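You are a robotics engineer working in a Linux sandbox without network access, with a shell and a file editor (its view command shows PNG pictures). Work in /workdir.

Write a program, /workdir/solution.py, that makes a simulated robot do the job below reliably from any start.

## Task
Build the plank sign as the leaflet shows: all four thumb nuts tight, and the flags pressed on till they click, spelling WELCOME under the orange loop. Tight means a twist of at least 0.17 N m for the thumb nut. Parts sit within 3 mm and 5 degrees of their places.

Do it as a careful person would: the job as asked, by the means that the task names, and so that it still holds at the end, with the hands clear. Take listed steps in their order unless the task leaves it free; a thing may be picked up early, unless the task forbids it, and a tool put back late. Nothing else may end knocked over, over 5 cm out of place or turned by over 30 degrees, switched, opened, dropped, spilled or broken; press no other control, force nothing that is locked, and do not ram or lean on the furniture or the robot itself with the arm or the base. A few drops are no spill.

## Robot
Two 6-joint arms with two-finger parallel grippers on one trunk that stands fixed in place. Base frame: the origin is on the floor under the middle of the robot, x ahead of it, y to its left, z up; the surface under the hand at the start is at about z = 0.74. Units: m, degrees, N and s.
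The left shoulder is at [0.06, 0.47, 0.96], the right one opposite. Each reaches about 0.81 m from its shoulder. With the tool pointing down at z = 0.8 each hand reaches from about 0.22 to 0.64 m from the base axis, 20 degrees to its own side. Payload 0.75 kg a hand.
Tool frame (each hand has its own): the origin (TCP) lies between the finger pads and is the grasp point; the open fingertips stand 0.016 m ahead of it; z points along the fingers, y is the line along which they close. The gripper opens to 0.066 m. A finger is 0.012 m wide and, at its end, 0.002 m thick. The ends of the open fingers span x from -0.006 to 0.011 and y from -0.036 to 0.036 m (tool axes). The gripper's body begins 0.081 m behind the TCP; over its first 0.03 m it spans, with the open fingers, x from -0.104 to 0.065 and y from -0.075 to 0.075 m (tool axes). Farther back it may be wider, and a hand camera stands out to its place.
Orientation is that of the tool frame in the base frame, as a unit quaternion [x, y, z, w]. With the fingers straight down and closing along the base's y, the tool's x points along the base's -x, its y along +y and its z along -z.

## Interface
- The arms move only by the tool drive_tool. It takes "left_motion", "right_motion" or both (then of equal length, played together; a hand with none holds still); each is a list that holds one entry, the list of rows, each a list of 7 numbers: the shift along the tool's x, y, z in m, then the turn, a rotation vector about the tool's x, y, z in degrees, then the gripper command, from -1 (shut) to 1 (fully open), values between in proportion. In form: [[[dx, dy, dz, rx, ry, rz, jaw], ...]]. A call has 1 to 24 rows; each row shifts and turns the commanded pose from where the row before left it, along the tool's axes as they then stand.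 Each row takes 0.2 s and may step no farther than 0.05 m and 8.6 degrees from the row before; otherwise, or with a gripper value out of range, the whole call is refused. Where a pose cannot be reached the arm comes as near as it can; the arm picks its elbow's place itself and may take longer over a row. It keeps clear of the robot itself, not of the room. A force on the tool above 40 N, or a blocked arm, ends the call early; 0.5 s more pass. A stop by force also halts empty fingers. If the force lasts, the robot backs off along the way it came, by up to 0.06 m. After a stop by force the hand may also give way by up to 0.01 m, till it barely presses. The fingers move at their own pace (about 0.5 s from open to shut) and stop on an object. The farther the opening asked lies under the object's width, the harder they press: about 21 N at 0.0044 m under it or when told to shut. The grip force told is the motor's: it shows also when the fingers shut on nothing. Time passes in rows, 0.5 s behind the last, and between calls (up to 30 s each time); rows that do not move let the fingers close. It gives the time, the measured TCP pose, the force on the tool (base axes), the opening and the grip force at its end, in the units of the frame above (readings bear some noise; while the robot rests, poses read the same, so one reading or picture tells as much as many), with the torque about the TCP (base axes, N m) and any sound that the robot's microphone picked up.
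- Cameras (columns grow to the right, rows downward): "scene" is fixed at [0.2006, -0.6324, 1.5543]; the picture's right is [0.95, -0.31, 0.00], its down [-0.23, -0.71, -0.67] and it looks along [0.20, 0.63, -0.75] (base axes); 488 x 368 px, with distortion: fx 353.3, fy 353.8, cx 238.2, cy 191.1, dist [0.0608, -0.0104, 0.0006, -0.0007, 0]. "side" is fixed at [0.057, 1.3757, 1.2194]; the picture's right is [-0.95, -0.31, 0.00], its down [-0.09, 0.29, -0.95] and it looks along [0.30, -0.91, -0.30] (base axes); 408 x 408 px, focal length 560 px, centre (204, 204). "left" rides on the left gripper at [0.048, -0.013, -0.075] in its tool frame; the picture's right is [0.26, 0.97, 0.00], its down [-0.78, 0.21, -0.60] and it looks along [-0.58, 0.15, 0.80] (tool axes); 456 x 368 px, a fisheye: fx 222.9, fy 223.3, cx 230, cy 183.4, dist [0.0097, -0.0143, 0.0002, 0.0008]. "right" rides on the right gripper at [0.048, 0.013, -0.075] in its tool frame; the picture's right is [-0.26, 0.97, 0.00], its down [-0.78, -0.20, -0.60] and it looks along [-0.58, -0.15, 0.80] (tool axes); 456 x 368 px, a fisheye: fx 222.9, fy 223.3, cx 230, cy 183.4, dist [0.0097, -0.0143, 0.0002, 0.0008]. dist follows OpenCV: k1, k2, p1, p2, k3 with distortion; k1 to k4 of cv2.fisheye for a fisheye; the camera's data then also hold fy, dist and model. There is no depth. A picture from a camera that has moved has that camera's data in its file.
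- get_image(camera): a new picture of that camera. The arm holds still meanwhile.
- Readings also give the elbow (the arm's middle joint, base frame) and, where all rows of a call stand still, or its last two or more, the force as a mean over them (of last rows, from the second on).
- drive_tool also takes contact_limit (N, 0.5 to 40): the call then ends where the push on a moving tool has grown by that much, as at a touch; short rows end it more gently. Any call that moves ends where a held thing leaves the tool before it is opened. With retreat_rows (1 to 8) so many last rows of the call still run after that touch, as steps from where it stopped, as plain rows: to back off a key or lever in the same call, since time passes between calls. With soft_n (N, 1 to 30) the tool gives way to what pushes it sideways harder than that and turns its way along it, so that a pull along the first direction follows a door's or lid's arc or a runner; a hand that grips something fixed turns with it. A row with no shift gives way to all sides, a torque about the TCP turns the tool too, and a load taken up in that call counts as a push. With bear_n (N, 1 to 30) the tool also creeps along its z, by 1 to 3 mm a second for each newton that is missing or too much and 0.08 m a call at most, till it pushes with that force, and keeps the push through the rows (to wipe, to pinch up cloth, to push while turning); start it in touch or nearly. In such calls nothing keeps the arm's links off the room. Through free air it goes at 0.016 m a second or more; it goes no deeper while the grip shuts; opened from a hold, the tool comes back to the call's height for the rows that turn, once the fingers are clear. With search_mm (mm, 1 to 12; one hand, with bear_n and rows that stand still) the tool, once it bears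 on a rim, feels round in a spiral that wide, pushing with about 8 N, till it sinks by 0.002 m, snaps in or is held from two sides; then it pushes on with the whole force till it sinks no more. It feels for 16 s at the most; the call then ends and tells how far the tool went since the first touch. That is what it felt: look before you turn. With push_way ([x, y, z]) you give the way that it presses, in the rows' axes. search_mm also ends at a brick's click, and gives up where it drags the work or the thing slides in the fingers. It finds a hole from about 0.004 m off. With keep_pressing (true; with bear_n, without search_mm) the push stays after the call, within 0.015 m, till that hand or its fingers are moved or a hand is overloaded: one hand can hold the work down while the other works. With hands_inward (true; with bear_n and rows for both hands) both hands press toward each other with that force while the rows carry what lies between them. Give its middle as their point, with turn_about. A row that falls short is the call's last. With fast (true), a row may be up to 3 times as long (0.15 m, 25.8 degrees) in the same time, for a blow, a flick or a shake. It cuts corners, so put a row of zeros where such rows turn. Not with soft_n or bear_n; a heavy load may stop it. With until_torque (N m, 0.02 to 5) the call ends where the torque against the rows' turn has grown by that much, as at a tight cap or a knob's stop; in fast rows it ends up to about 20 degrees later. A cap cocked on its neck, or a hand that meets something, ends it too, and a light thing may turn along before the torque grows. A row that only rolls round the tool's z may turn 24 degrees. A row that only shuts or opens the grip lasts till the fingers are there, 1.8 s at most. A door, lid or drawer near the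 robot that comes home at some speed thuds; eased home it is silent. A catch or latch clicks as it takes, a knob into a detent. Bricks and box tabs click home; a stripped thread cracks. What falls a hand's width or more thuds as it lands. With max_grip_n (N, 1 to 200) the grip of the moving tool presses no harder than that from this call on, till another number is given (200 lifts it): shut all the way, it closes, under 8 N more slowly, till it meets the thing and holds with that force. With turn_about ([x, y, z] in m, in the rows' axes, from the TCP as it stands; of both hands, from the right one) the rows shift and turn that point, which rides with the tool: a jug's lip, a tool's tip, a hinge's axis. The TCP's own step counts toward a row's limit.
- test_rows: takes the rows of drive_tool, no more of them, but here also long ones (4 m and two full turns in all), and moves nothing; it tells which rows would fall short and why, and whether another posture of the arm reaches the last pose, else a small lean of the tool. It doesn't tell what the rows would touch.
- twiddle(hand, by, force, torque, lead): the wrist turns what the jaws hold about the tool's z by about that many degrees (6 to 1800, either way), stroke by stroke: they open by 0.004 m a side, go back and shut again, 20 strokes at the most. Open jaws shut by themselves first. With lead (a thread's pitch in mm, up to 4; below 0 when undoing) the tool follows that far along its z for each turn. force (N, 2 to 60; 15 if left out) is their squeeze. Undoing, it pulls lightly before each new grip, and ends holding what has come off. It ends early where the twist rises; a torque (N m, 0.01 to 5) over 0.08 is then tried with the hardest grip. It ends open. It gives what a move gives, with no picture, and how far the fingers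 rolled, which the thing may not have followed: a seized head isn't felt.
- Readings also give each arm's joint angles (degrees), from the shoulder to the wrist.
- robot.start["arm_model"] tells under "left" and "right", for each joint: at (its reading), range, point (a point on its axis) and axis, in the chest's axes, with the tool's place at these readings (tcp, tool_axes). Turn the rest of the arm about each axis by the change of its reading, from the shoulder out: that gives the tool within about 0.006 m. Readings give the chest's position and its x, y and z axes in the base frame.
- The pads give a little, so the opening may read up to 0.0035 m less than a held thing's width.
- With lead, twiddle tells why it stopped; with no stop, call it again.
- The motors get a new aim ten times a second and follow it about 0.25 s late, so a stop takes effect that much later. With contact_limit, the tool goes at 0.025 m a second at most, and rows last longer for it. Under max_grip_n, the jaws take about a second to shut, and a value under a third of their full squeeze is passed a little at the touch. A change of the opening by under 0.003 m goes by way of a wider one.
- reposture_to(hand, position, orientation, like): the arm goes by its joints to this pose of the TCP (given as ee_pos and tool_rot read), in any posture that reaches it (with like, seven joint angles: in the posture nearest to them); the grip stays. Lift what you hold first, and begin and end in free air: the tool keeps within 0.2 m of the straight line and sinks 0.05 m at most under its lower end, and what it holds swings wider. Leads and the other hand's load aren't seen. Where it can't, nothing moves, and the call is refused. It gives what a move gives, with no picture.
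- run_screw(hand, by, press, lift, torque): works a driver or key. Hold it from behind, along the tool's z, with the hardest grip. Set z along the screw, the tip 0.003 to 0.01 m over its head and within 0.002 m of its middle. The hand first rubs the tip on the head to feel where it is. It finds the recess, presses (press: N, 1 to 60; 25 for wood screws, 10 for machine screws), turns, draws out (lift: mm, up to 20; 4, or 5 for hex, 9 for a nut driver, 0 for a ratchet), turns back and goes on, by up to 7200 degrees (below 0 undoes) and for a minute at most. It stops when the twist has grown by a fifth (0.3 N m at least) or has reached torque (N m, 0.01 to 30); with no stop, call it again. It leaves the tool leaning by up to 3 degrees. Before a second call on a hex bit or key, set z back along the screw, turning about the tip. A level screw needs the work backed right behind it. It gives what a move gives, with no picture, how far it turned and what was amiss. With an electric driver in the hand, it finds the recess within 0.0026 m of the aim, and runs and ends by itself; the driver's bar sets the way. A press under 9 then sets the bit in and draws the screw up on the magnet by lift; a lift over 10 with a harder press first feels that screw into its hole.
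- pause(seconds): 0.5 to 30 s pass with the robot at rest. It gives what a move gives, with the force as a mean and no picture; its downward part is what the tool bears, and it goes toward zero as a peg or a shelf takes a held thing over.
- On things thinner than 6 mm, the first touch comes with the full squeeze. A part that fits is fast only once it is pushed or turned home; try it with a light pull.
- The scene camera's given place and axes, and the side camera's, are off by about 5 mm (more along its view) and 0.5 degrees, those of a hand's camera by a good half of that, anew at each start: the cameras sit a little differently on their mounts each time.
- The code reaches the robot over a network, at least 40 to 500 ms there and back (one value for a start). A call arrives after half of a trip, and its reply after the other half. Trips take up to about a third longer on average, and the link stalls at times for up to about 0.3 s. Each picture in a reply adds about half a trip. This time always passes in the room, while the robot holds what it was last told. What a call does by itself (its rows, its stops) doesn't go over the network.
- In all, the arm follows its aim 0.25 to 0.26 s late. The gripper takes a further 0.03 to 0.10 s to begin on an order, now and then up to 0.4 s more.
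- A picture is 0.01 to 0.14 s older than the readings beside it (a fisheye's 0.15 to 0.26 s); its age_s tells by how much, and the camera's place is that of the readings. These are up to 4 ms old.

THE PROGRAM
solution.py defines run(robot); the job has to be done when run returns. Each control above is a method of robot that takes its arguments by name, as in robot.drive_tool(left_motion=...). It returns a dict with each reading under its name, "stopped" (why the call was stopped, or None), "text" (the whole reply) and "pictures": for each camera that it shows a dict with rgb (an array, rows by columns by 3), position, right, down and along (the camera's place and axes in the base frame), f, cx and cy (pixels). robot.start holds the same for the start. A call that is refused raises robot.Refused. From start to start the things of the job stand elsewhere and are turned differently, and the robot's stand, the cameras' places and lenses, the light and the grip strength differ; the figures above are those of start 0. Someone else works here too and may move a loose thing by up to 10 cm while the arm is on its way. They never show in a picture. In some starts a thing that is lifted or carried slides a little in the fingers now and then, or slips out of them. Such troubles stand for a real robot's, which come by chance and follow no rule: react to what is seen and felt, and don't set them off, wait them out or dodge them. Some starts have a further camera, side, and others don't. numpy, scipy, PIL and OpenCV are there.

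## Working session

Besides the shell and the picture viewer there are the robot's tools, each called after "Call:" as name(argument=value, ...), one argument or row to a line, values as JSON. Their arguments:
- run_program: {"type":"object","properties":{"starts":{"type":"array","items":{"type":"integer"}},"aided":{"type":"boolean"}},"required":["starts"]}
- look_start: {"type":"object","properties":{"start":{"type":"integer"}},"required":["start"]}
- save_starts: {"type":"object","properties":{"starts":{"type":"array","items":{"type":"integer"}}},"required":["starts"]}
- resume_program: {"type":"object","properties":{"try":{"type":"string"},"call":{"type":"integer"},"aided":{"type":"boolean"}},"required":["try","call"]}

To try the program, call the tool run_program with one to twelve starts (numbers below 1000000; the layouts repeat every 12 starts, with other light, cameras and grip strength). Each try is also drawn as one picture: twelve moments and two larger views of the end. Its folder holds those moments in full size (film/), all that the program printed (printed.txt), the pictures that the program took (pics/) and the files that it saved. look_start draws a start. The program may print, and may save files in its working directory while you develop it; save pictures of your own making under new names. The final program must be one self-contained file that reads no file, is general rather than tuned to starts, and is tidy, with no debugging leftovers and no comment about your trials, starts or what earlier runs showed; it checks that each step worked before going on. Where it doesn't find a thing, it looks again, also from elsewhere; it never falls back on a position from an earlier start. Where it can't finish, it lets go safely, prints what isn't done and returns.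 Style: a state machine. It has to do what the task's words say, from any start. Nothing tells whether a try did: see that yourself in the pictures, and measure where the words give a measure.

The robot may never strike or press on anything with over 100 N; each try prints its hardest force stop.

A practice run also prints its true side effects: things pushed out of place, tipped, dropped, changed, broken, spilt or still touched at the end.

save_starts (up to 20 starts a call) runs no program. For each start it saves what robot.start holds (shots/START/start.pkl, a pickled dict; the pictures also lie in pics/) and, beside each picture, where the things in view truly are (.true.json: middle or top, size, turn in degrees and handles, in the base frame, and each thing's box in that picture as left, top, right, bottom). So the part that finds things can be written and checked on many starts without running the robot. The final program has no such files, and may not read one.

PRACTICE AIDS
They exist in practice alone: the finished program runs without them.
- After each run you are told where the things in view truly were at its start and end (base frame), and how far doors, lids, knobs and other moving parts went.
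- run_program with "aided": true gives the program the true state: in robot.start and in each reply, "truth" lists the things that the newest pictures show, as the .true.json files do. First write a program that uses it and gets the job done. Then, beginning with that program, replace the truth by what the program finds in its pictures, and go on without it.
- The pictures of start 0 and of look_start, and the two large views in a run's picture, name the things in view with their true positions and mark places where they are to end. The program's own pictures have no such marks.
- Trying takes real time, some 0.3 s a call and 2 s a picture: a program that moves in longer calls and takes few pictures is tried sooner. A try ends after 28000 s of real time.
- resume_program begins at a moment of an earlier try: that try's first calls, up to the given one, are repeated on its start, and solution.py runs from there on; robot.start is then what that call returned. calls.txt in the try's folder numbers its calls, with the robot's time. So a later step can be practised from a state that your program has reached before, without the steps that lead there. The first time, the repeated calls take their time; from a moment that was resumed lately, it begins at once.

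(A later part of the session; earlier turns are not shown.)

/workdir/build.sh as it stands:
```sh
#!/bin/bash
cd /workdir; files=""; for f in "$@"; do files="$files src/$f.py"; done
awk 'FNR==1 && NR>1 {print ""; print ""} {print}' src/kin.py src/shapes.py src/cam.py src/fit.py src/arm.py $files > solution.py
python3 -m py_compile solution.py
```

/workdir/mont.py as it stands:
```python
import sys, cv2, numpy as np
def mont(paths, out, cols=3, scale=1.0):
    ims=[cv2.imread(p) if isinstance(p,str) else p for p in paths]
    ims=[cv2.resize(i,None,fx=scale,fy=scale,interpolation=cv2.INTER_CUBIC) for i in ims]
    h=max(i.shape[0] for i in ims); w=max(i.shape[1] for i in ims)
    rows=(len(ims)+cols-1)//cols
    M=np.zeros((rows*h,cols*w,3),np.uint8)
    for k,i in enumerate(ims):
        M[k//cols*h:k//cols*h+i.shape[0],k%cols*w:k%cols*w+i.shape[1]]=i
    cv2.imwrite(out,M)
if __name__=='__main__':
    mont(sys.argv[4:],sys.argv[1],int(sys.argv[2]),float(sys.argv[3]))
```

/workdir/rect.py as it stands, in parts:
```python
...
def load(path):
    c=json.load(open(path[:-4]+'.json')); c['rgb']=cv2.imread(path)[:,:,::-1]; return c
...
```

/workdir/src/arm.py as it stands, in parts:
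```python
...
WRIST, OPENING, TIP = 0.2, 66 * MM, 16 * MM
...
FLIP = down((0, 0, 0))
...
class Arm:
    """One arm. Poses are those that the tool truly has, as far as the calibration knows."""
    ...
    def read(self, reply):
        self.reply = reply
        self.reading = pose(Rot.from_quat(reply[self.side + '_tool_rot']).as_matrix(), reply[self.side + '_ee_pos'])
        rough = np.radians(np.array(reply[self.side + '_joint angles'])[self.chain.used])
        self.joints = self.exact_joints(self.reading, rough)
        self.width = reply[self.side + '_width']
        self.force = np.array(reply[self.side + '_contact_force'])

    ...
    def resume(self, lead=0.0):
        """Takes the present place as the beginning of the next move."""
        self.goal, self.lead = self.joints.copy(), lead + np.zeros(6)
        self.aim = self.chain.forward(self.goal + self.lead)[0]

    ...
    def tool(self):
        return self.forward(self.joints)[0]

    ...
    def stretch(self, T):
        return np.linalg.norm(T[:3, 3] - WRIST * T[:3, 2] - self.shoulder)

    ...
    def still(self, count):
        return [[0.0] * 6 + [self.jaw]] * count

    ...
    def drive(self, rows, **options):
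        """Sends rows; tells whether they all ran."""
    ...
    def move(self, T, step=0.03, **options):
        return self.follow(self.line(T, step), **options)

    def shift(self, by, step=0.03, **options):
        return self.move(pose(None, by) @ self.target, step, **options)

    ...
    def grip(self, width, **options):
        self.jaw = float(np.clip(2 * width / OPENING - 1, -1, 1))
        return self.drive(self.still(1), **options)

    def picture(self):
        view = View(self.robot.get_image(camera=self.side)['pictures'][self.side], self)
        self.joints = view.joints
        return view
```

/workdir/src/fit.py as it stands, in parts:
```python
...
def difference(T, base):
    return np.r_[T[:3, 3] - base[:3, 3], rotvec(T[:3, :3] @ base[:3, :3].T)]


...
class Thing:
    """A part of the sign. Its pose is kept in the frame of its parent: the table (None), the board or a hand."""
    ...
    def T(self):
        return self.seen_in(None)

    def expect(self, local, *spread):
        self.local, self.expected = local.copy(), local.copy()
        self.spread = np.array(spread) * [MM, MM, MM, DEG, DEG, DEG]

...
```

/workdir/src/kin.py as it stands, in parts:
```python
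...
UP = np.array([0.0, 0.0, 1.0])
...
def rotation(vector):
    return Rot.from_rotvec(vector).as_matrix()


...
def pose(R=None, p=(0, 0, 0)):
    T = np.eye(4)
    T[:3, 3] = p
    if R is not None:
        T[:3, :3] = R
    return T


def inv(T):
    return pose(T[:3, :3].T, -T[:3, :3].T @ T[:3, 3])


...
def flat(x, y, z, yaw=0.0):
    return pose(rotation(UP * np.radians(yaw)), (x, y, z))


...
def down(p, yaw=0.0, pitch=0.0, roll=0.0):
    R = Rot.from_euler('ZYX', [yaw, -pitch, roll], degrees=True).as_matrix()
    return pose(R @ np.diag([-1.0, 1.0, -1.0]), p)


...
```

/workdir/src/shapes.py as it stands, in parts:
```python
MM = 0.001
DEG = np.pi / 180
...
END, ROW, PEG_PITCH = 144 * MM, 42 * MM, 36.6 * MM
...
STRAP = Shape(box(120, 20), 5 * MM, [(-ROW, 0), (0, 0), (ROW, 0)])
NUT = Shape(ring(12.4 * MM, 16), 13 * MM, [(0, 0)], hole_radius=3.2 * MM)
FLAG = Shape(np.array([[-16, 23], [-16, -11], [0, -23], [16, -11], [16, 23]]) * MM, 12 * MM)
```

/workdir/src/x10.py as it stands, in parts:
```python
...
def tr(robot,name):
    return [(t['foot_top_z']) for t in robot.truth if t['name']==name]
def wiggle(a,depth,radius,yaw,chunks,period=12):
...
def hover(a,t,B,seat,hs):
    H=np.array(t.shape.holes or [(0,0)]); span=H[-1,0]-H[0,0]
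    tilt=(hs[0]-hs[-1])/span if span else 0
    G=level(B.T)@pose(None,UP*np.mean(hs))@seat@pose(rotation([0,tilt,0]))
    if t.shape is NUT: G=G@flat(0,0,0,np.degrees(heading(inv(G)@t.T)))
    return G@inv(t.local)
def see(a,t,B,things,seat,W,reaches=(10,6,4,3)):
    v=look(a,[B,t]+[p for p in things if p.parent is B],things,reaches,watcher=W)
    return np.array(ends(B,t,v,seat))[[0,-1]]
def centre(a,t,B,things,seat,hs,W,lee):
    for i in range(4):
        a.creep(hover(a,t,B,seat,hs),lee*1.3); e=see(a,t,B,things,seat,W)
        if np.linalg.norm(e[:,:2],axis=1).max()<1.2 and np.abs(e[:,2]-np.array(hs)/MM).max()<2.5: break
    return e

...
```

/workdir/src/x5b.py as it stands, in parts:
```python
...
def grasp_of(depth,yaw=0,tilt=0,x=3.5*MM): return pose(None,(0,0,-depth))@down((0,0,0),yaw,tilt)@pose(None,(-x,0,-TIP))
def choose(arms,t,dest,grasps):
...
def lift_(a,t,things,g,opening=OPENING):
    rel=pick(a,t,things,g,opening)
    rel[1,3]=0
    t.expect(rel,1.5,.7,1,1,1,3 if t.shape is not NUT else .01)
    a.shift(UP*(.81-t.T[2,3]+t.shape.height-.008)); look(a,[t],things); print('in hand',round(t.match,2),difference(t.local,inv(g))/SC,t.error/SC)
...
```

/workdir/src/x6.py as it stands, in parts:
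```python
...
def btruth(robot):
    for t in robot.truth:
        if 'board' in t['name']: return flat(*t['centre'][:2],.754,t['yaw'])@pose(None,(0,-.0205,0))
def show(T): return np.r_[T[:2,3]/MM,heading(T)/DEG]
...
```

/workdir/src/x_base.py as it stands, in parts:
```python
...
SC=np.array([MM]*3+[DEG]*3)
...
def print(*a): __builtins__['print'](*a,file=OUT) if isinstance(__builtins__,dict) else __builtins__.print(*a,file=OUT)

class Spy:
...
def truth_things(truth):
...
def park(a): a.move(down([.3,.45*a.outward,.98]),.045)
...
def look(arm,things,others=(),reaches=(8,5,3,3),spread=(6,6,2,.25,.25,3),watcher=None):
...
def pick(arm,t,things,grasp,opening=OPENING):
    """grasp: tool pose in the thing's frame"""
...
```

View /workdir/v/a.png

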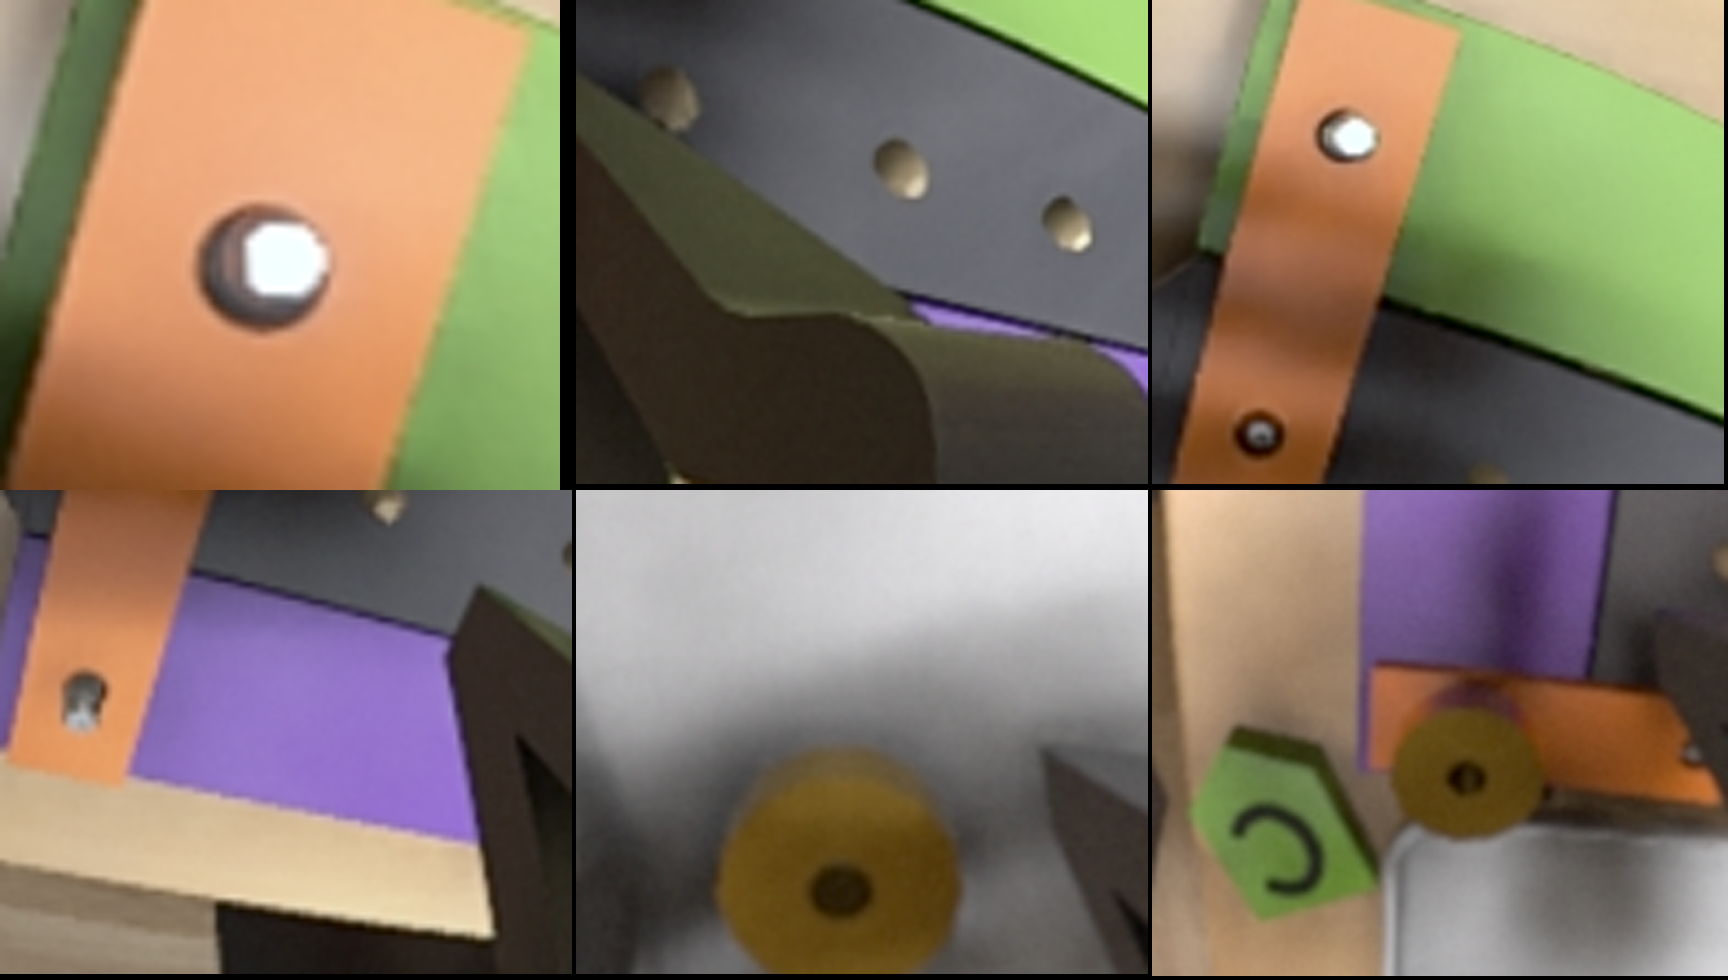

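```bash
cd /workdir && sed -n '684,689p' runs/019_start17/calls.txt; cat > src/x12.py <<'EOF'
import re
def resumed(robot,folder):
    old=pickle.load(open(folder+'/log.pkl','rb'))[0]['start']; robot=Spy(robot); robot.start=old
    arms={h:Arm(robot,h) for h in('left','right')}
    for l in open(folder+'/out.txt').read().split('\n')[:6]:
        if ' mount ' in l:
            n=np.array([float(x) for x in re.findall(r'-?\d+\.\d*',l)]); a=arms[l.split()[0]]
            a.mount=pose(None,n[:3]*MM)@a.nominal_mount; a.errors=np.r_[n[3:9]*DEG,n[9:]*MM]
    r=robot.pause(seconds=.5)
    for a in arms.values(): a.read(r); a.resume()
    return robot,arms['left'],arms['right']
def snap(t,B,seat):
    t.parent=B; t.mounted=True; t.expect(seat,.3,.3,.05,.2,.03 if t.shape.radius>.1 else .2,.08 if t.shape.radius>.1 else .3 if t.shape is STRAP else 3 if t.shape is FLAG else .01)
def tq(a): return a.reply[a.side+'_wrist_torque'][2]
def roll(a,deg,step=23.5,still=0,**o):
    n=int(abs(deg)/step)+1; q0=a.joints[5]
    a.goal=a.goal.copy(); a.goal[5]+=deg*DEG*SG(a); a.aim=a.aim@pose(rotation(UP*deg*DEG))
    ok=a.drive([[0,0,0,0,0,deg/n,a.jaw]]*n+a.still(still),**o)
    return ok,(a.joints[5]-q0)/DEG*SG(a)
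def SG(a): return np.sign(a.chain.axis[5]@a.chain.home[:3,2])
def go(robot):
    robot,L,R=resumed(robot,'/workdir/runs/019_start17')
    R.move(down([.36,-.25,.93],0,-10)); R.picture(); t1=robot.truth; robot.get_image(camera='scene')
    things=truth_things(robot.truth); N={t.name:t for t in things}; B=N['sign backing board']; B.local=btruth(robot)
    for n,y in (('purple plank',ROW),('black plank',0),('green plank',-ROW)): snap(N[n],B,flat(0,y,8*MM))
    things=[t for t in things if t.shape is not STRAP]
    for s in (1,-1): t=Thing('strap',STRAP); snap(t,B,flat(s*END,0,13*MM,90)); things.append(t)
    a=R
    for P,k in zip(sorted([t for t in things if t.shape is NUT],key=lambda t:R.stretch(t.T@FLIP)),(1,-1)):
        seat=flat(-END,k*ROW,26*MM,-90); P.local=flat(*P.T[:3,3],0); g=grasp_of(10.5*MM,0,0,1*MM)
        rel=pick(a,P,things,g,.045); rel=pose(FLIP[:3,:3],[rel[0,3],0,rel[2,3]]); P.expect(rel,1.5,.5,.7,.3,.3,.01); a.shift(UP*.07); look(a,[P],things); print('in hand',P.match,difference(P.local,inv(g))/SC)
        a.move(hover(a,P,B,seat,[.04]*2)); see(a,P,B,things,seat,None,(14,8,4,3))
        for n in range(5):
            hs=[.014]*2; a.move(hover(a,P,B,seat,[.016]*2),.01); see(a,P,B,things,seat,None); e0=centre(a,P,B,things,seat,hs,None,SC*[.3,.3,.8,.3,.3,3])
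            a.shift(-UP*(e0[:,2].mean()*MM-.010),.0015); e1=see(a,P,B,things,seat,None); f=a.force[2]; c=wiggle(a,.006,2.5*MM,0,3); e=see(a,P,B,things,seat,None)
            print('nut',c,e1[0].round(1),e[0].round(1),tr(robot,P.name),f,a.force[2],show(btruth(robot)),(difference(P.local,P.expected)/SC).round(1))
            if n<3: a.shift(UP*.012,.003)
            elif e[0,2]<7.5: break
        total=0
        for n in range(12):
            p0=a.tool[:3,3]
            ok,turned=roll(a,165-a.joints[5]/DEG*SG(a),until_torque=.08); total+=turned; t=tq(a); w=a.width; f=a.force
            if ok: a.grip(.036); roll(a,-165-a.joints[5]/DEG*SG(a)); a.grip(0)
            e=see(a,P,B,things,seat,None)
            print('stroke',ok,round(turned),round(total),t,tq(a),w,a.width,f,(a.tool[:3,3]-p0)/MM,e[0].round(1),[z for z in tr(robot,P.name) if z[0]>.75],show(btruth(robot)))
            if not ok: break
        if k>0:
            for n in range(14):
                ok,turned=roll(a,2 if n<10 else 6,1,3); a.picture(); print('  tighten',round(turned,2),tq(a),a.force,show(btruth(robot)),[t['yaw'] for t in robot.truth if 'nut' in t['name'] and t['centre'][2]>.76])
        else:
            for n in range(2):
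                T0=a.tool; r=robot.twiddle(hand=a.side,by=360,force=15,torque=.25,lead=1.0); a.read(r); a.resume(); a.picture(); print('twiddled',difference(a.tool,T0)/SC,a.width,a.force,tq(a),tr(robot,P.name),show(btruth(robot)))
        a.grip(.04); snap(P,B,seat); a.held=None; a.shift(UP*.04); a.grip(OPENING)
    for name,k in (('orange letter flag',-3),('cream letter flag',-2),('purple letter flag',-1),('green letter flag',0)):
        P=N[name]; seat=flat(k*PEG_PITCH,0,20*MM); a,g=choose([R],P,B.T@seat,[grasp_of(8*MM,y) for y in (90,-90)])
        if a is None: print('skip',name); continue
        lift_(a,P,things,g); P.expected=P.local.copy(); P.spread=SC*[1.5,.5,.7,1,3,1]
        a.move(hover(a,P,B,seat,[.04]*2)); see(a,P,B,things,seat,None,(14,8,4,3))
        a.move(hover(a,P,B,seat,[.014]*2),.01); see(a,P,B,things,seat,None); e0=centre(a,P,B,things,seat,[.011]*2,None,SC*[.35,.35,.8,.4,.4,.6])
        for n in range(11):
            a.shift(-UP*.002,.001); e=see(a,P,B,things,seat,None); print(' press',e[0].round(1),a.force,tr(robot,name),show(btruth(robot)))
            if 'click' in a.reply['text'] or a.force[2]>25: break
        a.shift(UP*.004); a.grip(.056); snap(P,B,seat); a.held=None; a.shift(UP*.04); a.grip(OPENING); P.spread=SC*[2,2,1,1,1,5]; look(a,[B]+[p for p in things if p.parent is B],things); print('placed',difference(P.local,seat)/SC,tr(robot,name))
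    park(R); robot.get_image(camera='scene')
EOF
./build.sh x_base x5b x6 x10 x11 x12
```

```text
684 1020.7 s drive_tool
685 1022.0 s drive_tool
686 1023.0 s drive_tool
687 1023.1 s get_image
688 1024.6 s drive_tool
689 1030.0 s drive_tool
```

Call:
resume_program(
  try="runs/019_start17",
  call=687,
  aided=true,
)

```text
start 17: the program crashed; ended at 1646 s after 466 calls; force stops 7, the hardest at 43 N; side effects: we flag is still touched; picture: runs/020_start17/film.png
truly, at the start (base frame, m): sign backing board middle [0.481, 0.051, 0.758], turned 43.0 degrees; purple plank middle [0.473, 0.361, 0.76], turned 5.0 degrees; black plank middle [0.475, 0.43, 0.764], turned 5.0 degrees; green plank middle [0.479, 0.293, 0.76], turned 5.0 degrees; end strap middle [0.386, 0.483, 0.758], turned -85.0 degrees; end strap middle [0.545, 0.499, 0.758], turned -85.0 degrees; thumb nut middle [0.375, -0.347, 0.75], turned -66.0 degrees; thumb nut middle [0.556, -0.319, 0.75], turned -139.0 degrees; thumb nut middle [0.317, -0.22, 0.75], turned -58.0 degrees; thumb nut middle [0.397, -0.184, 0.75], turned 9.0 degrees; orange letter flag middle [0.446, -0.464, 0.746], turned -48.0 degrees; cream letter flag middle [0.45, -0.341, 0.75], turned -168.0 degrees; purple letter flag middle [0.468, -0.185, 0.75], turned 10.0 degrees; green letter flag middle [0.264, -0.157, 0.746], turned -154.0 degrees; yellow letter flag middle [0.483, -0.277, 0.75], turned -93.0 degrees; pink letter flag middle [0.304, -0.395, 0.746], turned -104.0 degrees
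truly, at the end (base frame, m): sign backing board middle [0.321, 0.024, 0.758], turned 82.0 degrees; purple plank middle [0.299, 0.028, 0.758], turned -98.0 degrees; black plank middle [0.341, 0.029, 0.762], turned 82.0 degrees; green plank middle [0.382, 0.016, 0.758], turned -97.0 degrees; end strap middle [0.359, 0.164, 0.765], turned 82.0 degrees; end strap middle [0.323, -0.121, 0.764], turned 83.0 degrees; thumb nut middle [0.28, -0.115, 0.773], turned -50.0 degrees; thumb nut middle [0.56, -0.321, 0.75], turned -141.0 degrees; thumb nut middle [0.334, -0.103, 0.769], turned 105.0 degrees; thumb nut middle [0.404, -0.179, 0.75], turned 6.0 degrees; orange letter flag middle [0.356, -0.086, 0.778], turned -18.0 degrees; cream letter flag middle [0.34, -0.035, 0.774], turned 81.0 degrees; purple letter flag middle [0.338, -0.014, 0.783], turned 80.0 degrees; green letter flag middle [0.281, -0.151, 0.746], turned -176.0 degrees; yellow letter flag middle [0.489, -0.275, 0.75], turned -96.0 degrees; pink letter flag middle [0.304, -0.395, 0.746], turned -104.0 degrees
Traceback (most recent call last):
  File "solution.py", line 828, in run
    try: go(robot)
         ~~^^^^^^^
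  File "solution.py", line 1107, in go
    a.shift(UP*.004); a.grip(.056); snap(P,B,seat); a.held=None; a.shift(UP*.04); a.grip(OPENING); P.spread=SC*[2,2,1,1,1,5]; look(a,[B]+[p for p in things if p.parent is B],things); print('placed',difference(P.local,seat)/SC,tr(robot,name))
                                                                 ~~~~~~~^^^^^^^^
  File "solution.py", line 650, in shift
    return self.move(pose(None, by) @ self.target, step, **options)
           ~~~~~~~~~^^^^^^^^^^^^^^^^^^^^^^^^^^^^^^^^^^^^^^^^^^^^^^^
  File "solution.py", line 647, in move
    return self.follow(self.line(T, step), **options)
                       ~~~~~~~~~^^^^^^^^^
  File "solution.py", line 604, in line
    raise Trouble(f'the {self.side} hand does not reach {T[:3, 3].round(3)}')
<run_path>.Trouble: the right hand does not reach [0.35 0.02 0.84]
```

```bash
cd /workdir; grep -v '^pick\|^at grasp\|^width\|^True\|^in hand' runs/020_start17/out.txt | cut -c1-260
```

```text
nut 2 [ 1.  -2.2 10.7] [-0.4 -1.3  4.6] [[0.773, 0.786], [0.744, 0.757], [0.744, 0.757], [0.744, 0.757]] 4.0 8.0 [343.47  38.93  87.  ] [-0.  -0.2 -0.6 -0.  -0.1 -0. ]
nut 2 [ 1.   0.  10.4] [2.7 1.4 8.3] [[0.776, 0.789], [0.744, 0.757], [0.744, 0.757], [0.744, 0.757]] 3.4 12.4 [343.47  38.93  87.  ] [-0.  -0.1 -0.7 -0.  -0.1  0. ]
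nut 2 [-1.6  1.5 10.1] [-0.4 -1.2  4.8] [[0.773, 0.786], [0.744, 0.757], [0.744, 0.757], [0.744, 0.757]] 2.4 8.4 [343.47  37.93  87.  ] [-0.1 -0.2 -0.6 -0.  -0.1  0. ]
nut 2 [ 0.8 -0.2 10.9] [-0.3 -1.4  4.8] [[0.773, 0.786], [0.744, 0.757], [0.744, 0.757], [0.744, 0.757]] 3.8 9.2 [340.47  36.93  87.  ] [-0.1 -0.2 -0.6 -0.  -0.1 -0. ]
stroke True 110 110 -0.01 0.01 0.0222 0.0235 [1.2 0.2 8.4] [-2.64 -1.65 -2.91] [-0.9  1.6  3.2] [[0.773, 0.786]] [340.47  36.93  87.  ]
stroke True 329 438 -0.03 -0.1 0.0222 0.0235 [0.  0.3 0.3] [-0.75 -1.51 -0.87] [-1.2  1.7  2. ] [[0.772, 0.785]] [340.47  35.93  87.  ]
stroke True 328 767 0.07 -0.04 0.0222 0.0232 [0.8 1.  2.1] [ 0.28 -0.06 -0.6 ] [-1.3  1.5  1.2] [[0.771, 0.784]] [339.47  34.93  87.  ]
stroke True 328 1095 0.05 0.01 0.023 0.0235 [-1.  -1.5  0. ] [ 0.15  0.71 -0.46] [-1.4  1.2  0.9] [[0.77, 0.783]] [339.45  33.57  86.  ]
stroke True 329 1424 -0.01 -0.13 0.0232 0.0225 [-0.8 -0.4  0.7] [-0.46 -0.5  -0.22] [-1.5  0.7  0.6] [[0.769, 0.782]] [338.45  32.57  86.  ]
stroke True 329 1752 0.04 -0.03 0.0222 0.0222 [-2.8 -3.9 -0.2] [ 0.35  0.13 -0.46] [-1.4  0.1  0.4] [[0.768, 0.781]] [338.45  31.57  86.  ]
stroke True 329 2081 0.11 -0.05 0.0222 0.0222 [0.6 0.8 0.2] [ 0.54 -1.25  0.06] [-1.  -0.6  0.5] [[0.767, 0.78]] [339.45  30.57  86.  ]
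  > drive_tool  | stopped in row 4 (right hand): the torque grew by the amount asked; the commanded pose is now the measured one
stroke False 55 2135 -0.18 -0.18 0.022 0.022 [ 0.9  3.  -0.3] [-2.87  2.78 -0.09] [ 6.  -0.8  1.4] [[0.767, 0.78]] [339.39  35.86  84.  ]
  tighten 0.66 0.02 [0.4 1.1 0.7] [339.39  35.86  84.  ] [-9.0]
  tighten 1.58 0.03 [1.1 0.7 0.9] [339.39  35.86  84.  ] [-10.0]
  tighten 1.91 0.07 [1.  0.3 0.2] [339.39  35.86  84.  ] [-12.0]
  tighten 1.85 0.03 [ 0.3 -0.1  1.2] [339.39  35.86  84.  ] [-14.0]
  tighten 1.36 0.09 [-1.6 -3.   1.2] [339.39  35.86  84.  ] [-16.0]
  tighten 1.79 0.23 [-0.3 -0.6  2.6] [339.39  35.86  84.  ] [-18.0]
  tighten 2.0 0.1 [-3.2 -5.7  1.4] [339.39  35.86  84.  ] [-20.0]
  tighten 1.96 0.13 [-3.5 -6.3  1. ] [339.39  35.86  84.  ] [-22.0]
  tighten 1.67 0.13 [-2.6 -5.1  1. ] [339.39  35.86  84.  ] [-24.0]
  tighten 1.87 0.13 [-3.8 -4.9  1.1] [339.39  35.86  84.  ] [-26.0]
  tighten 4.77 0.34 [-2.2 -4.1  3. ] [339.39  35.86  84.  ] [-31.0]
  tighten 7.26 0.19 [-3.4 -4.6  2.5] [340.39  35.86  84.  ] [-38.0]
  tighten 5.84 0.14 [1.6 2.5 6.6] [340.39  36.86  84.  ] [-44.0]
  tighten 5.71 0.15 [-1.4 -0.5  3.7] [340.39  36.86  84.  ] [-50.0]
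nut 2 [-0.5 -0.3 10.8] [-1.4 -0.4  7.3] [[0.767, 0.78], [0.744, 0.757], [0.775, 0.79], [0.744, 0.757]] 3.7 14.4 [342.42  40.21  85.  ] [-0.3 -0.6  1.2  0.   0.1 -0. ]
nut 2 [ 1.1 -1.2 10.6] [0.8 1.8 5.1] [[0.767, 0.78], [0.744, 0.757], [0.771, 0.787], [0.744, 0.757]] 3.9 7.6 [343.42  40.21  85.  ] [-0.1 -0.4  0.9 -0.   0.1 -0. ]
nut 2 [0.8 0.4 9.2] [0.6 1.9 5.1] [[0.767, 0.78], [0.744, 0.757], [0.771, 0.787], [0.744, 0.757]] 2.9 8.1 [343.42  40.21  85.  ] [ 0.  -0.5  0.7  0.   0.  -0. ]
nut 2 [-0.5  0.6  9.9] [-0.1  2.7  5.4] [[0.767, 0.78], [0.744, 0.757], [0.772, 0.786], [0.744, 0.757]] 3.8 9.5 [343.42  40.21  85.  ] [ 0.5 -0.4 -0.   0.  -0.  -0. ]
stroke True 121 121 0.0 0.04 0.0222 0.005 [0.6 4.9 3.7] [-3.09 -1.44 -4.37] [-2.   1.9 -1.3] [[0.767, 0.78], [0.758, 0.784]] [344.39  33.86  84.  ]
stroke True 329 450 0.05 0.02 0.005 0.005 [-1.  -1.1  3.7] [ 1.02 -0.96 -0.15] [-3.6 -1.8 -2.1] [[0.767, 0.78], [0.761, 0.776]] [343.35  30.5   83.  ]
  > drive_tool  | stopped in row 5 (right hand): the held thing left the tool; the commanded pose is now the measured one
stroke False 55 505 -0.01 -0.01 0.0 0.0 [-0.4 -0.4 -0.4] [ 2.54 -0.7   0.18] [-7.3 -7.   1.4] [[0.767, 0.78], [0.761, 0.776]] [342.3   30.15  82.  ]
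  > twiddle fingers rolled: 0.0 ; strokes: 0 ; stopped: the jaws are shut, and hold nothing | the jaws are shut, and hold nothing
twiddled [-0.02  0.05 -0.01 -0.02  0.    0.04] 0.0 [-0.7 -0.6 -1. ] -0.03 [[0.767, 0.78], [0.744, 0.757], [0.761, 0.776], [0.744, 0.757]] [342.3   30.15  82.  ]
  > twiddle fingers rolled: 0.0 ; strokes: 0 ; stopped: the jaws are shut, and hold nothing | the jaws are shut, and hold nothing
twiddled [-0.11 -0.03  0.1  -0.01  0.    0.01] 0.0 [-0.3 -1.  -0.9] -0.08 [[0.767, 0.78], [0.744, 0.757], [0.761, 0.776], [0.744, 0.757]] [342.3   30.15  82.  ]
  > drive_tool  | stopped in row 2 (right hand): the force on the tool passed its limit at 40 N (the readings are from after the stop); the commanded pose is now the measured one
  > drive_tool  | stopped in row 2 (right hand): the force on the tool passed its limit at 40 N (the readings are from after the stop); the commanded pose is now the measured one
 press [ 1.8  1.  11.9] [-2.  -5.7 33. ] [[0.774, 0.788]] [342.3   30.15  82.  ]
placed [ 1.35 -3.68  0.89  0.19 -0.16  2.61] [[0.762, 0.793]]
 press [ 0.9 -0.9  8.1] [0.8 1.6 4. ] [[0.773, 0.806]] [339.3   22.15  82.  ]
 press [ 0.7 -0.6  6.9] [-1.3 -2.1  4.4] [[0.771, 0.804]] [339.3   22.15  82.  ]
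 press [-0.2 -1.2  5. ] [-2.2 -1.7  5. ] [[0.769, 0.802]] [339.3   22.15  82.  ]
 press [ 0.1 -1.2  4.8] [0.  1.1 8.3] [[0.769, 0.802]] [339.3   22.15  82.  ]
 press [ 0.1 -1.2  4.4] [-2.1 -1.8 12. ] [[0.769, 0.802]] [339.3   22.15  82.  ]
 press [ 0.9 -1.4  3.9] [-4.4 -6.1 13.4] [[0.769, 0.802]] [339.3   22.15  82.  ]
 press [ 1.5 -1.4  4.7] [-1.8 -3.5 16.7] [[0.769, 0.802]] [339.3   22.15  82.  ]
 press [ 2.2 -1.6  4. ] [-4.9 -6.5 17.1] [[0.769, 0.801]] [339.3   22.15  82.  ]
 press [ 3.6 -2.1  3. ] [-3.7 -4.8 18.6] [[0.767, 0.802]] [339.3   22.15  82.  ]
 press [ 4.4 -2.2  1.7] [-2.7 -3.7 17.4] [[0.765, 0.803]] [339.3   22.15  82.  ]
 press [ 4.1 -3.4 -1.1] [-1.4 -3.4 16.2] [[0.761, 0.804]] [339.3   22.15  82.  ]
placed [ 1.05 -1.41 -0.37 -0.77  0.12 -4.28] [[0.757, 0.805]]
  > drive_tool  | stopped in row 2 (right hand): the force on the tool passed its limit at 41 N (the readings are from after the stop); the commanded pose is now the measured one
  > drive_tool  | stopped in row 3 (right hand): the force on the tool passed its limit at 42 N (the readings are from after the stop); the commanded pose is now the measured one
 press [ 0.2 -1.7 15.5] [-3.1 -4.9  2.9] [[0.78, 0.797]] [339.3   21.15  82.  ]
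 press [ 0.7 -2.5 15.1] [ 4.2  4.5 11.2] [[0.78, 0.797]] [339.3   21.15  82.  ]
 press [ 1.1 -3.  14.8] [ 3.9  5.2 13.4] [[0.78, 0.797]] [339.3   21.15  82.  ]
 press [ 1.6 -3.1 15.2] [ 2.5  2.6 16.7] [[0.78, 0.797]] [339.3   21.15  82.  ]
 press [ 2.  -2.7 15.5] [-1.1 -1.8 16.5] [[0.78, 0.797]] [339.3   21.15  82.  ]
 press [ 1.9 -3.4 15.6] [-0.1 -1.  18. ] [[0.78, 0.798]] [339.3   21.15  82.  ]
 press [ 2.8 -4.3 15.4] [-0.5 -2.1 20.9] [[0.78, 0.798]] [339.3   21.15  82.  ]
 press [ 3.2 -4.6 15.6] [-0.4 -2.7 23. ] [[0.78, 0.798]] [339.3   21.15  82.  ]
 press [ 3.6 -6.1 15.8] [-3.3 -4.4 23.3] [[0.781, 0.798]] [339.3   21.15  82.  ]
 press [ 4.3 -7.4 16. ] [-3.1 -8.1 27.4] [[0.781, 0.798]] [339.3   21.15  82.  ]
placed [-1.01 -0.75  0.93  0.07 -0.16  1.5 ] [[0.762, 0.794]]
  > drive_tool  | stopped in row 2 (right hand): the force on the tool passed its limit at 40 N (the readings are from after the stop); the commanded pose is now the measured one
  > drive_tool  | stopped in row 3 (right hand): the force on the tool passed its limit at 40 N (the readings are from after the stop); the commanded pose is now the measured one
 press [ 0.9 -0.2  8.5] [-3.3 -4.9  3.4] [[0.74, 0.752]] [344.35  31.5   83.  ]
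 press [ 0.1 -0.5  4.7] [3.  2.9 3.3] [[0.74, 0.752]] [344.35  31.5   83.  ]
 press [0.7 0.  3.3] [-0.6 -0.4  3.8] [[0.74, 0.752]] [344.35  31.5   83.  ]
 press [-0.2 -0.3  1.1] [-0.5 -0.9  3.4] [[0.74, 0.752]] [344.35  31.5   83.  ]
 press [-0.3 -0.6 -0.6] [2.3 3.9 4. ] [[0.74, 0.752]] [344.35  31.5   83.  ]
 press [-1.  -0.9 -2.9] [1.1 2.7 3.5] [[0.74, 0.752]] [344.35  31.5   83.  ]
 press [-0.9 -1.2 -5. ] [1.  1.7 4.1] [[0.74, 0.752]] [344.35  31.5   83.  ]
 press [-2.8 -1.3 -6.5] [2.4 3.5 3.8] [[0.74, 0.752]] [344.35  31.5   83.  ]
 press [-1.9 -1.3 -6.7] [0.6 2.8 4.8] [[0.74, 0.752]] [344.35  31.5   83.  ]
 press [ -1.9  -0.5 -10.6] [-0.2  1.   4.6] [[0.74, 0.752]] [344.35  31.5   83.  ]
 press [ -3.4  -0.8 -11.9] [1.  1.8 4.3] [[0.74, 0.752]] [344.35  31.5   83.  ]
```

```bash
cd /workdir && grep '^pick\|^at grasp\|^width\|^in hand' runs/020_start17/out.txt | cut -c1-200; ls runs/020_start17/o*.jpg | xargs -n1 basename | tr -d 'o.jpg' | tr '\n' ' '
```

```text
pick thumb nut 0.9 [ 0.44 -1.42 16.35  0.48  0.38 -0.08] [0.28 0.1  0.56 0.25 0.25 3.  ]
pick thumb nut 0.86 [-0.32  0.3   8.91 -0.09  0.08  0.11] [0.26 0.1  0.48 0.25 0.25 3.  ]
at grasp [-0.06  0.43 -0.22  0.1  -0.16 -0.42] [1.6 2.6 7.9]
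width 0.0225 24.9 [ 0.67 -3.73 -0.34 -0.03  0.06 -0.87]
in hand 0.41237113402061865 [-0.27  0.15 -0.73  0.01 -0.11  0.  ]
pick thumb nut 0.97 [ 2.17  0.85 16.12  0.42  0.12 -0.21] [0.24 0.1  0.52 0.25 0.25 3.  ]
pick thumb nut 0.93 [ 0.3   0.17  8.18  0.12 -0.1   0.11] [0.23 0.1  0.44 0.25 0.24 3.  ]
at grasp [-0.11  0.11 -0.63 -0.15 -0.    0.03] [-0.1  0.1 -5.9]
width 0.0232 24.9 [ 0.88  1.31 -0.51  0.08 -0.22  0.03]
in hand 0.5931372549019608 [ 0.09 -0.23 -0.27 -0.07 -0.01  0.  ]
pick orange letter flag 1.0 [-0.53 -0.43 17.17  0.41  0.34  0.41] [0.1  0.1  0.24 0.24 0.23 0.27]
pick orange letter flag 0.96 [-0.86  0.56  9.44  0.27  0.08 -0.44] [0.1  0.09 0.21 0.24 0.23 0.25]
at grasp [-0.87  0.48 -0.4   0.14  0.06 -0.02] [-2.3 -0.5  4. ]
width 0.0315 25.0 [-0.76  0.25 -0.8  -0.35  0.09  0.14]
in hand 1.0 [-0.48 -0.46 -0.6   0.25  0.02 -0.1 ] [0.2  0.18 0.34 0.69 0.63 0.5 ]
pick cream letter flag 0.43 [-0.86  2.26 18.56 -0.42 -0.49 -0.56] [0.1  0.14 0.42 0.24 0.25 0.41]
pick cream letter flag 0.41 [-0.96  1.87  9.4   0.15 -0.18  0.2 ] [0.13 0.13 0.37 0.24 0.25 0.46]
at grasp [ 0.81  0.54  0.37  0.22  0.02 -0.04] [-1.1 -0.6 -6.1]
width 0.0112 24.5 [ 1.81  0.74  0.88  0.25 -0.14 -0.29]
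in hand 0.38 [ 0.66  0.05  1.55 -0.35  0.2   1.38] [0.15 0.19 0.45 0.97 0.64 0.61]
pick purple letter flag 0.19 [ 0.97  1.22 20.19  0.32  0.37  0.05] [0.11 0.13 0.44 0.23 0.25 0.34]
pick purple letter flag 0.35 [-2.03 -1.88  6.99 -0.2  -0.25  0.3 ] [0.08 0.1  0.27 0.23 0.25 0.3 ]
at grasp [ 1.02  0.92  0.8   0.33 -0.18 -0.22] [-11.5  -6.8   2.8]
width 0.0315 24.6 [ 1.21  0.82  0.7   0.27 -0.27 -0.47]
in hand 1.0 [-0.68 -0.24  0.85  0.69 -0.14  0.32] [0.08 0.09 0.19 0.67 0.35 0.24]
pick green letter flag 0.37 [-1.08 -0.43 22.2   0.29 -0.17  4.17] [0.12 0.17 0.39 0.24 0.25 0.39]
pick green letter flag 0.44 [ 0.37  2.69 22.97  0.52 -0.38  0.29] [0.12 0.15 0.38 0.24 0.25 0.45]
at grasp [ 6.41  8.47 22.58  1.92 -1.35 -0.54] [ 4.2  6.5 -0.1]
width 0.0 19.7 [ 6.03  8.56 24.1   2.08 -1.32 -0.54]
in hand 0.29 [ 7.25  0.44 21.77 -2.07  1.42 -3.31] [0.35 0.21 0.56 0.99 0.98 0.84]
0008 0013 0016 0023 0025 0027 0033 0035 0039 0042 0050 0052 0056 0059 0061 0063 0067 0070 0072 0074 0078 0083 0088 0093 0098 0103 0108 0113 0115 0148 0152 0155 0160 0162 0164 0167 0169 0173 0176 0182 0184 0188 0191 0194 0196 0200 0203 0208 0210 0214 0219 0224 0226 0235 0240 0242 0246 0248 0250 0258 0267 0271 0280 0282 0287 0289 0294 0298 0303 0305 0307 0312 0317 0319 0321 0323 0325 0327 0329 0331 0333 0335 0337 0339 0344 0346 0349 0352 0358 0360 0362 0371 0379 0386 0395 0397 0399 0401 0403 0405 0407 0409 0411 0413 0415 0420 0422 0427 0430 0434 0436 0438 0443 0445 0447 0449 0451 0453 0455 0457 0459 0461 0463 0465 
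```

```bash
cd /workdir/runs/020_start17 && python3 -c "
import sys; sys.path.insert(0,'/workdir')
from mont import mont; import cv2
mont([cv2.imread(f'o{n:04d}.jpg')[60:560,200:760] for n in (70,74,164,176,188,210)],'/workdir/v/a.png',3,1)"
```

```text
(no output)
```

View /workdir/v/a.png

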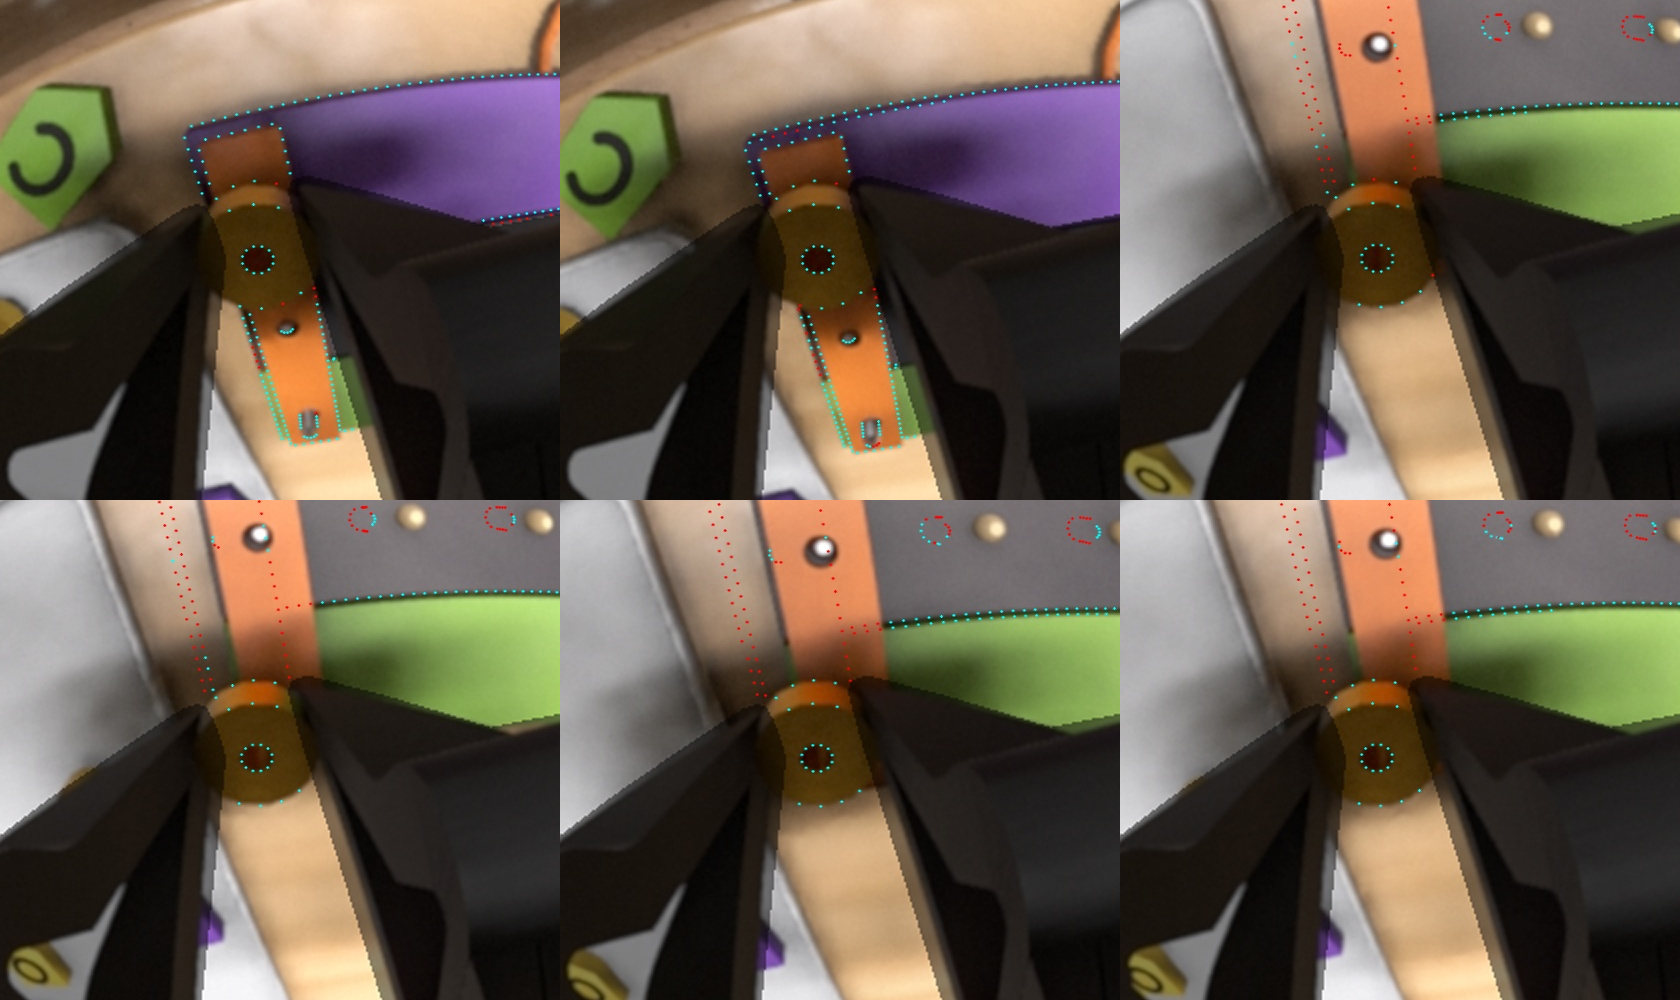

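```bash
cd /workdir && cat > t5.py <<'EOF'
import pickle,numpy as np,json,glob
np.set_printoptions(precision=3,suppress=True,linewidth=200)
for run in ('019_start17','019_start5'):
    log=pickle.load(open(f'runs/{run}/log.pkl','rb'))
    for i,l in enumerate(log):
        if l.get('reply',{}).get('stopped') and 'force on' in l['reply']['stopped'] and i<740:
            for j in range(i-3,i+1):
                r=log[j]['reply']
                if 'left_ee_pos' in r: print(run,j,log[j]['kind'],r['left_ee_pos'],r['left_joint angles'],r['left_contact_force'],r['left_width'],'R',r['right_ee_pos'],len(list(log[j]['args'].values())[0][0]))
for s in range(12):
    th={}
    for f in glob.glob(f'shots/{s}/pics/*.true.json'):
        for t in json.load(open(f))['things']: th[(t['name'],tuple(t['centre']))]=t
    print(s,' '.join(f"{t['name'][:2]}{t['name'].split()[-1][:2]}({t['centre'][0]*100:.0f},{t['centre'][1]*100:.0f}"+(f",{t['yaw']:.0f},{t['foot_top_z'][0]}" if t['name'].split()[-1] in('board','plank') else '')+")" for t in th.values()))
EOF
python3 t5.py
```

```text
019_start17 448 drive_tool [0.3032, -0.0103, 0.7766] [63.9, 48.3, 0.0, 69.4, -2.4, 59.7, 152.8] [10.5, -11.8, 30.9] 0.019 R [0.2957, -0.4497, 0.9767] 2
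019_start17 449 drive_tool [0.3031, -0.0103, 0.7765] [63.9, 48.3, 0.0, 69.4, -2.3, 59.7, 152.7] [12.2, -15.2, 34.7] 0.019 R [0.2957, -0.4497, 0.9767] 2
019_start17 450 drive_tool [0.3031, -0.0103, 0.7764] [63.8, 48.3, 0.0, 69.4, -2.2, 59.7, 152.7] [11.1, -9.7, 35.0] 0.019 R [0.2957, -0.4497, 0.9767] 2
019_start17 451 drive_tool [0.2993, -0.0087, 0.777] [64.0, 48.2, 0.0, 69.5, -1.7, 60.6, 153.0] [-4.2, 7.8, 0.7] 0.0222 R [0.2957, -0.4497, 0.9767] 1
019_start5 506 drive_tool [0.3026, -0.0089, 0.7765] [64.0, 48.0, 0.0, 69.9, -2.9, 59.6, 153.1] [-6.7, 23.8, 31.6] 0.0188 R [0.2936, -0.4474, 0.9747] 2
019_start5 507 drive_tool [0.3027, -0.0091, 0.7765] [64.0, 48.1, 0.0, 69.8, -2.9, 59.6, 153.2] [-3.7, 18.7, 35.0] 0.019 R [0.2936, -0.4474, 0.9747] 2
019_start5 508 drive_tool [0.3026, -0.0092, 0.7765] [64.0, 48.1, 0.0, 69.8, -2.8, 59.6, 153.2] [1.4, 9.0, 38.1] 0.0188 R [0.2936, -0.4474, 0.9747] 2
019_start5 509 drive_tool [0.3027, -0.0086, 0.7768] [64.0, 48.0, 0.0, 69.9, -2.9, 59.6, 153.3] [3.2, -6.6, 2.6] 0.0188 R [0.2936, -0.4474, 0.9747] 2
0 sibo(47,17,-89,0.74) pupl(45,47,0,0.756) blpl(46,54,0,0.756) grpl(45,40,0,0.756) enst(37,60) enst(53,60) thnu(38,-13) thnu(42,-2) thnu(40,-22) thnu(32,-17) orfl(34,9) crfl(63,9) pufl(42,-37) grfl(54,-32) yefl(29,-35) pifl(49,-10)
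1 sibo(48,1,-89,0.74) pupl(45,29,0,0.756) blpl(46,35,0,0.756) grpl(45,22,0,0.756) enst(38,42) enst(54,42) thnu(64,-10) thnu(30,4) thnu(35,-31) thnu(41,-31) orfl(56,-40) crfl(49,-41) pufl(50,-33) grfl(33,-24) yefl(61,-16) pifl(31,-5)
2 sibo(45,5,-8,0.74) pupl(46,27,-1,0.756) blpl(46,53,168,0.74) grpl(46,20,-1,0.756) enst(39,40) enst(55,40) thnu(61,-16) thnu(41,-36) thnu(26,-6) thnu(32,-24) orfl(33,-36) crfl(46,-23) pufl(52,-31) grfl(55,-39) yefl(28,-13) pifl(40,-46)
3 sibo(50,10,-93,0.74) pupl(44,39,-3,0.756) blpl(46,59,0,0.74) grpl(44,32,-3,0.756) enst(37,52) enst(53,52) thnu(54,-34) thnu(37,-3) thnu(49,-25) thnu(36,12) orfl(26,-17) crfl(31,-43) pufl(64,-26) grfl(42,-40) yefl(38,-30) pifl(34,4)
4 sibo(55,6,-101,0.74) pupl(50,35,2,0.756) blpl(50,57,-166,0.74) grpl(50,28,2,0.756) enst(42,48) enst(58,48) thnu(35,-42) thnu(64,-21) thnu(33,-36) thnu(37,-0) orfl(58,-26) crfl(47,-23) pufl(62,-33) grfl(32,-9) yefl(38,-25) pifl(49,-34)
5 sibo(48,5,43,0.74) pupl(47,36,5,0.756) blpl(48,43,5,0.756) grpl(48,29,5,0.756) enst(39,48) enst(55,50) thnu(38,-35) thnu(56,-32) thnu(32,-22) thnu(40,-18) orfl(45,-46) crfl(45,-34) pufl(47,-18) grfl(26,-16) yefl(48,-28) pifl(30,-40)
6 sibo(50,11,-91,0.74) pupl(45,41,-5,0.756) blpl(46,47,-5,0.756) grpl(44,34,-5,0.756) enst(38,54) enst(54,53) thnu(39,-6) thnu(27,-36) thnu(35,10) thnu(31,-5) orfl(46,-26) crfl(35,-15) pufl(50,-19) grfl(39,-25) yefl(64,-9) pifl(42,-40)
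7 sibo(50,19,-179,0.74) pupl(43,41,2,0.756) blpl(44,48,2,0.756) grpl(43,34,2,0.756) enst(35,54) enst(51,54) thnu(63,-9) thnu(38,-6) thnu(60,-4) thnu(41,-35) orfl(48,6) crfl(28,-1) pufl(46,-4) grfl(36,6) yefl(27,-35) pifl(38,-42)
8 sibo(48,1,-170,0.74) pupl(43,30,-1,0.756) blpl(44,37,-1,0.756) grpl(43,23,-1,0.756) enst(36,43) enst(52,43) thnu(51,-26) thnu(54,-39) thnu(32,-23) thnu(48,-16) orfl(36,-51) crfl(44,-44) pufl(70,-27) grfl(29,-47) yefl(28,-13) pifl(38,-26)
9 sibo(48,9,-85,0.74) pupl(44,40,-8,0.756) blpl(46,47,-8,0.756) grpl(43,34,-8,0.756) enst(38,55) enst(54,52) thnu(34,-2) thnu(28,-39) thnu(61,-5) thnu(40,-29) orfl(57,-27) crfl(44,-20) pufl(61,9) grfl(41,-37) yefl(54,-21) pifl(27,-16)
10 sibo(48,3,-87,0.74) pupl(47,33,4,0.756) blpl(47,40,4,0.756) grpl(48,26,4,0.756) enst(38,45) enst(55,46) thnu(28,8) thnu(28,-15) thnu(39,-32) thnu(45,-32) orfl(62,-16) crfl(64,-26) pufl(63,-9) grfl(30,-48) yefl(35,1) pifl(34,-17)
11 sibo(49,4,1,0.74) pupl(45,27,9,0.756) blpl(45,34,9,0.756) grpl(46,20,9,0.756) enst(36,38) enst(51,41) thnu(27,-39) thnu(26,-23) thnu(57,-21) thnu(61,-16) orfl(55,-47) crfl(53,-32) pufl(51,-12) grfl(34,-9) yefl(33,-45) pifl(37,-32)
```

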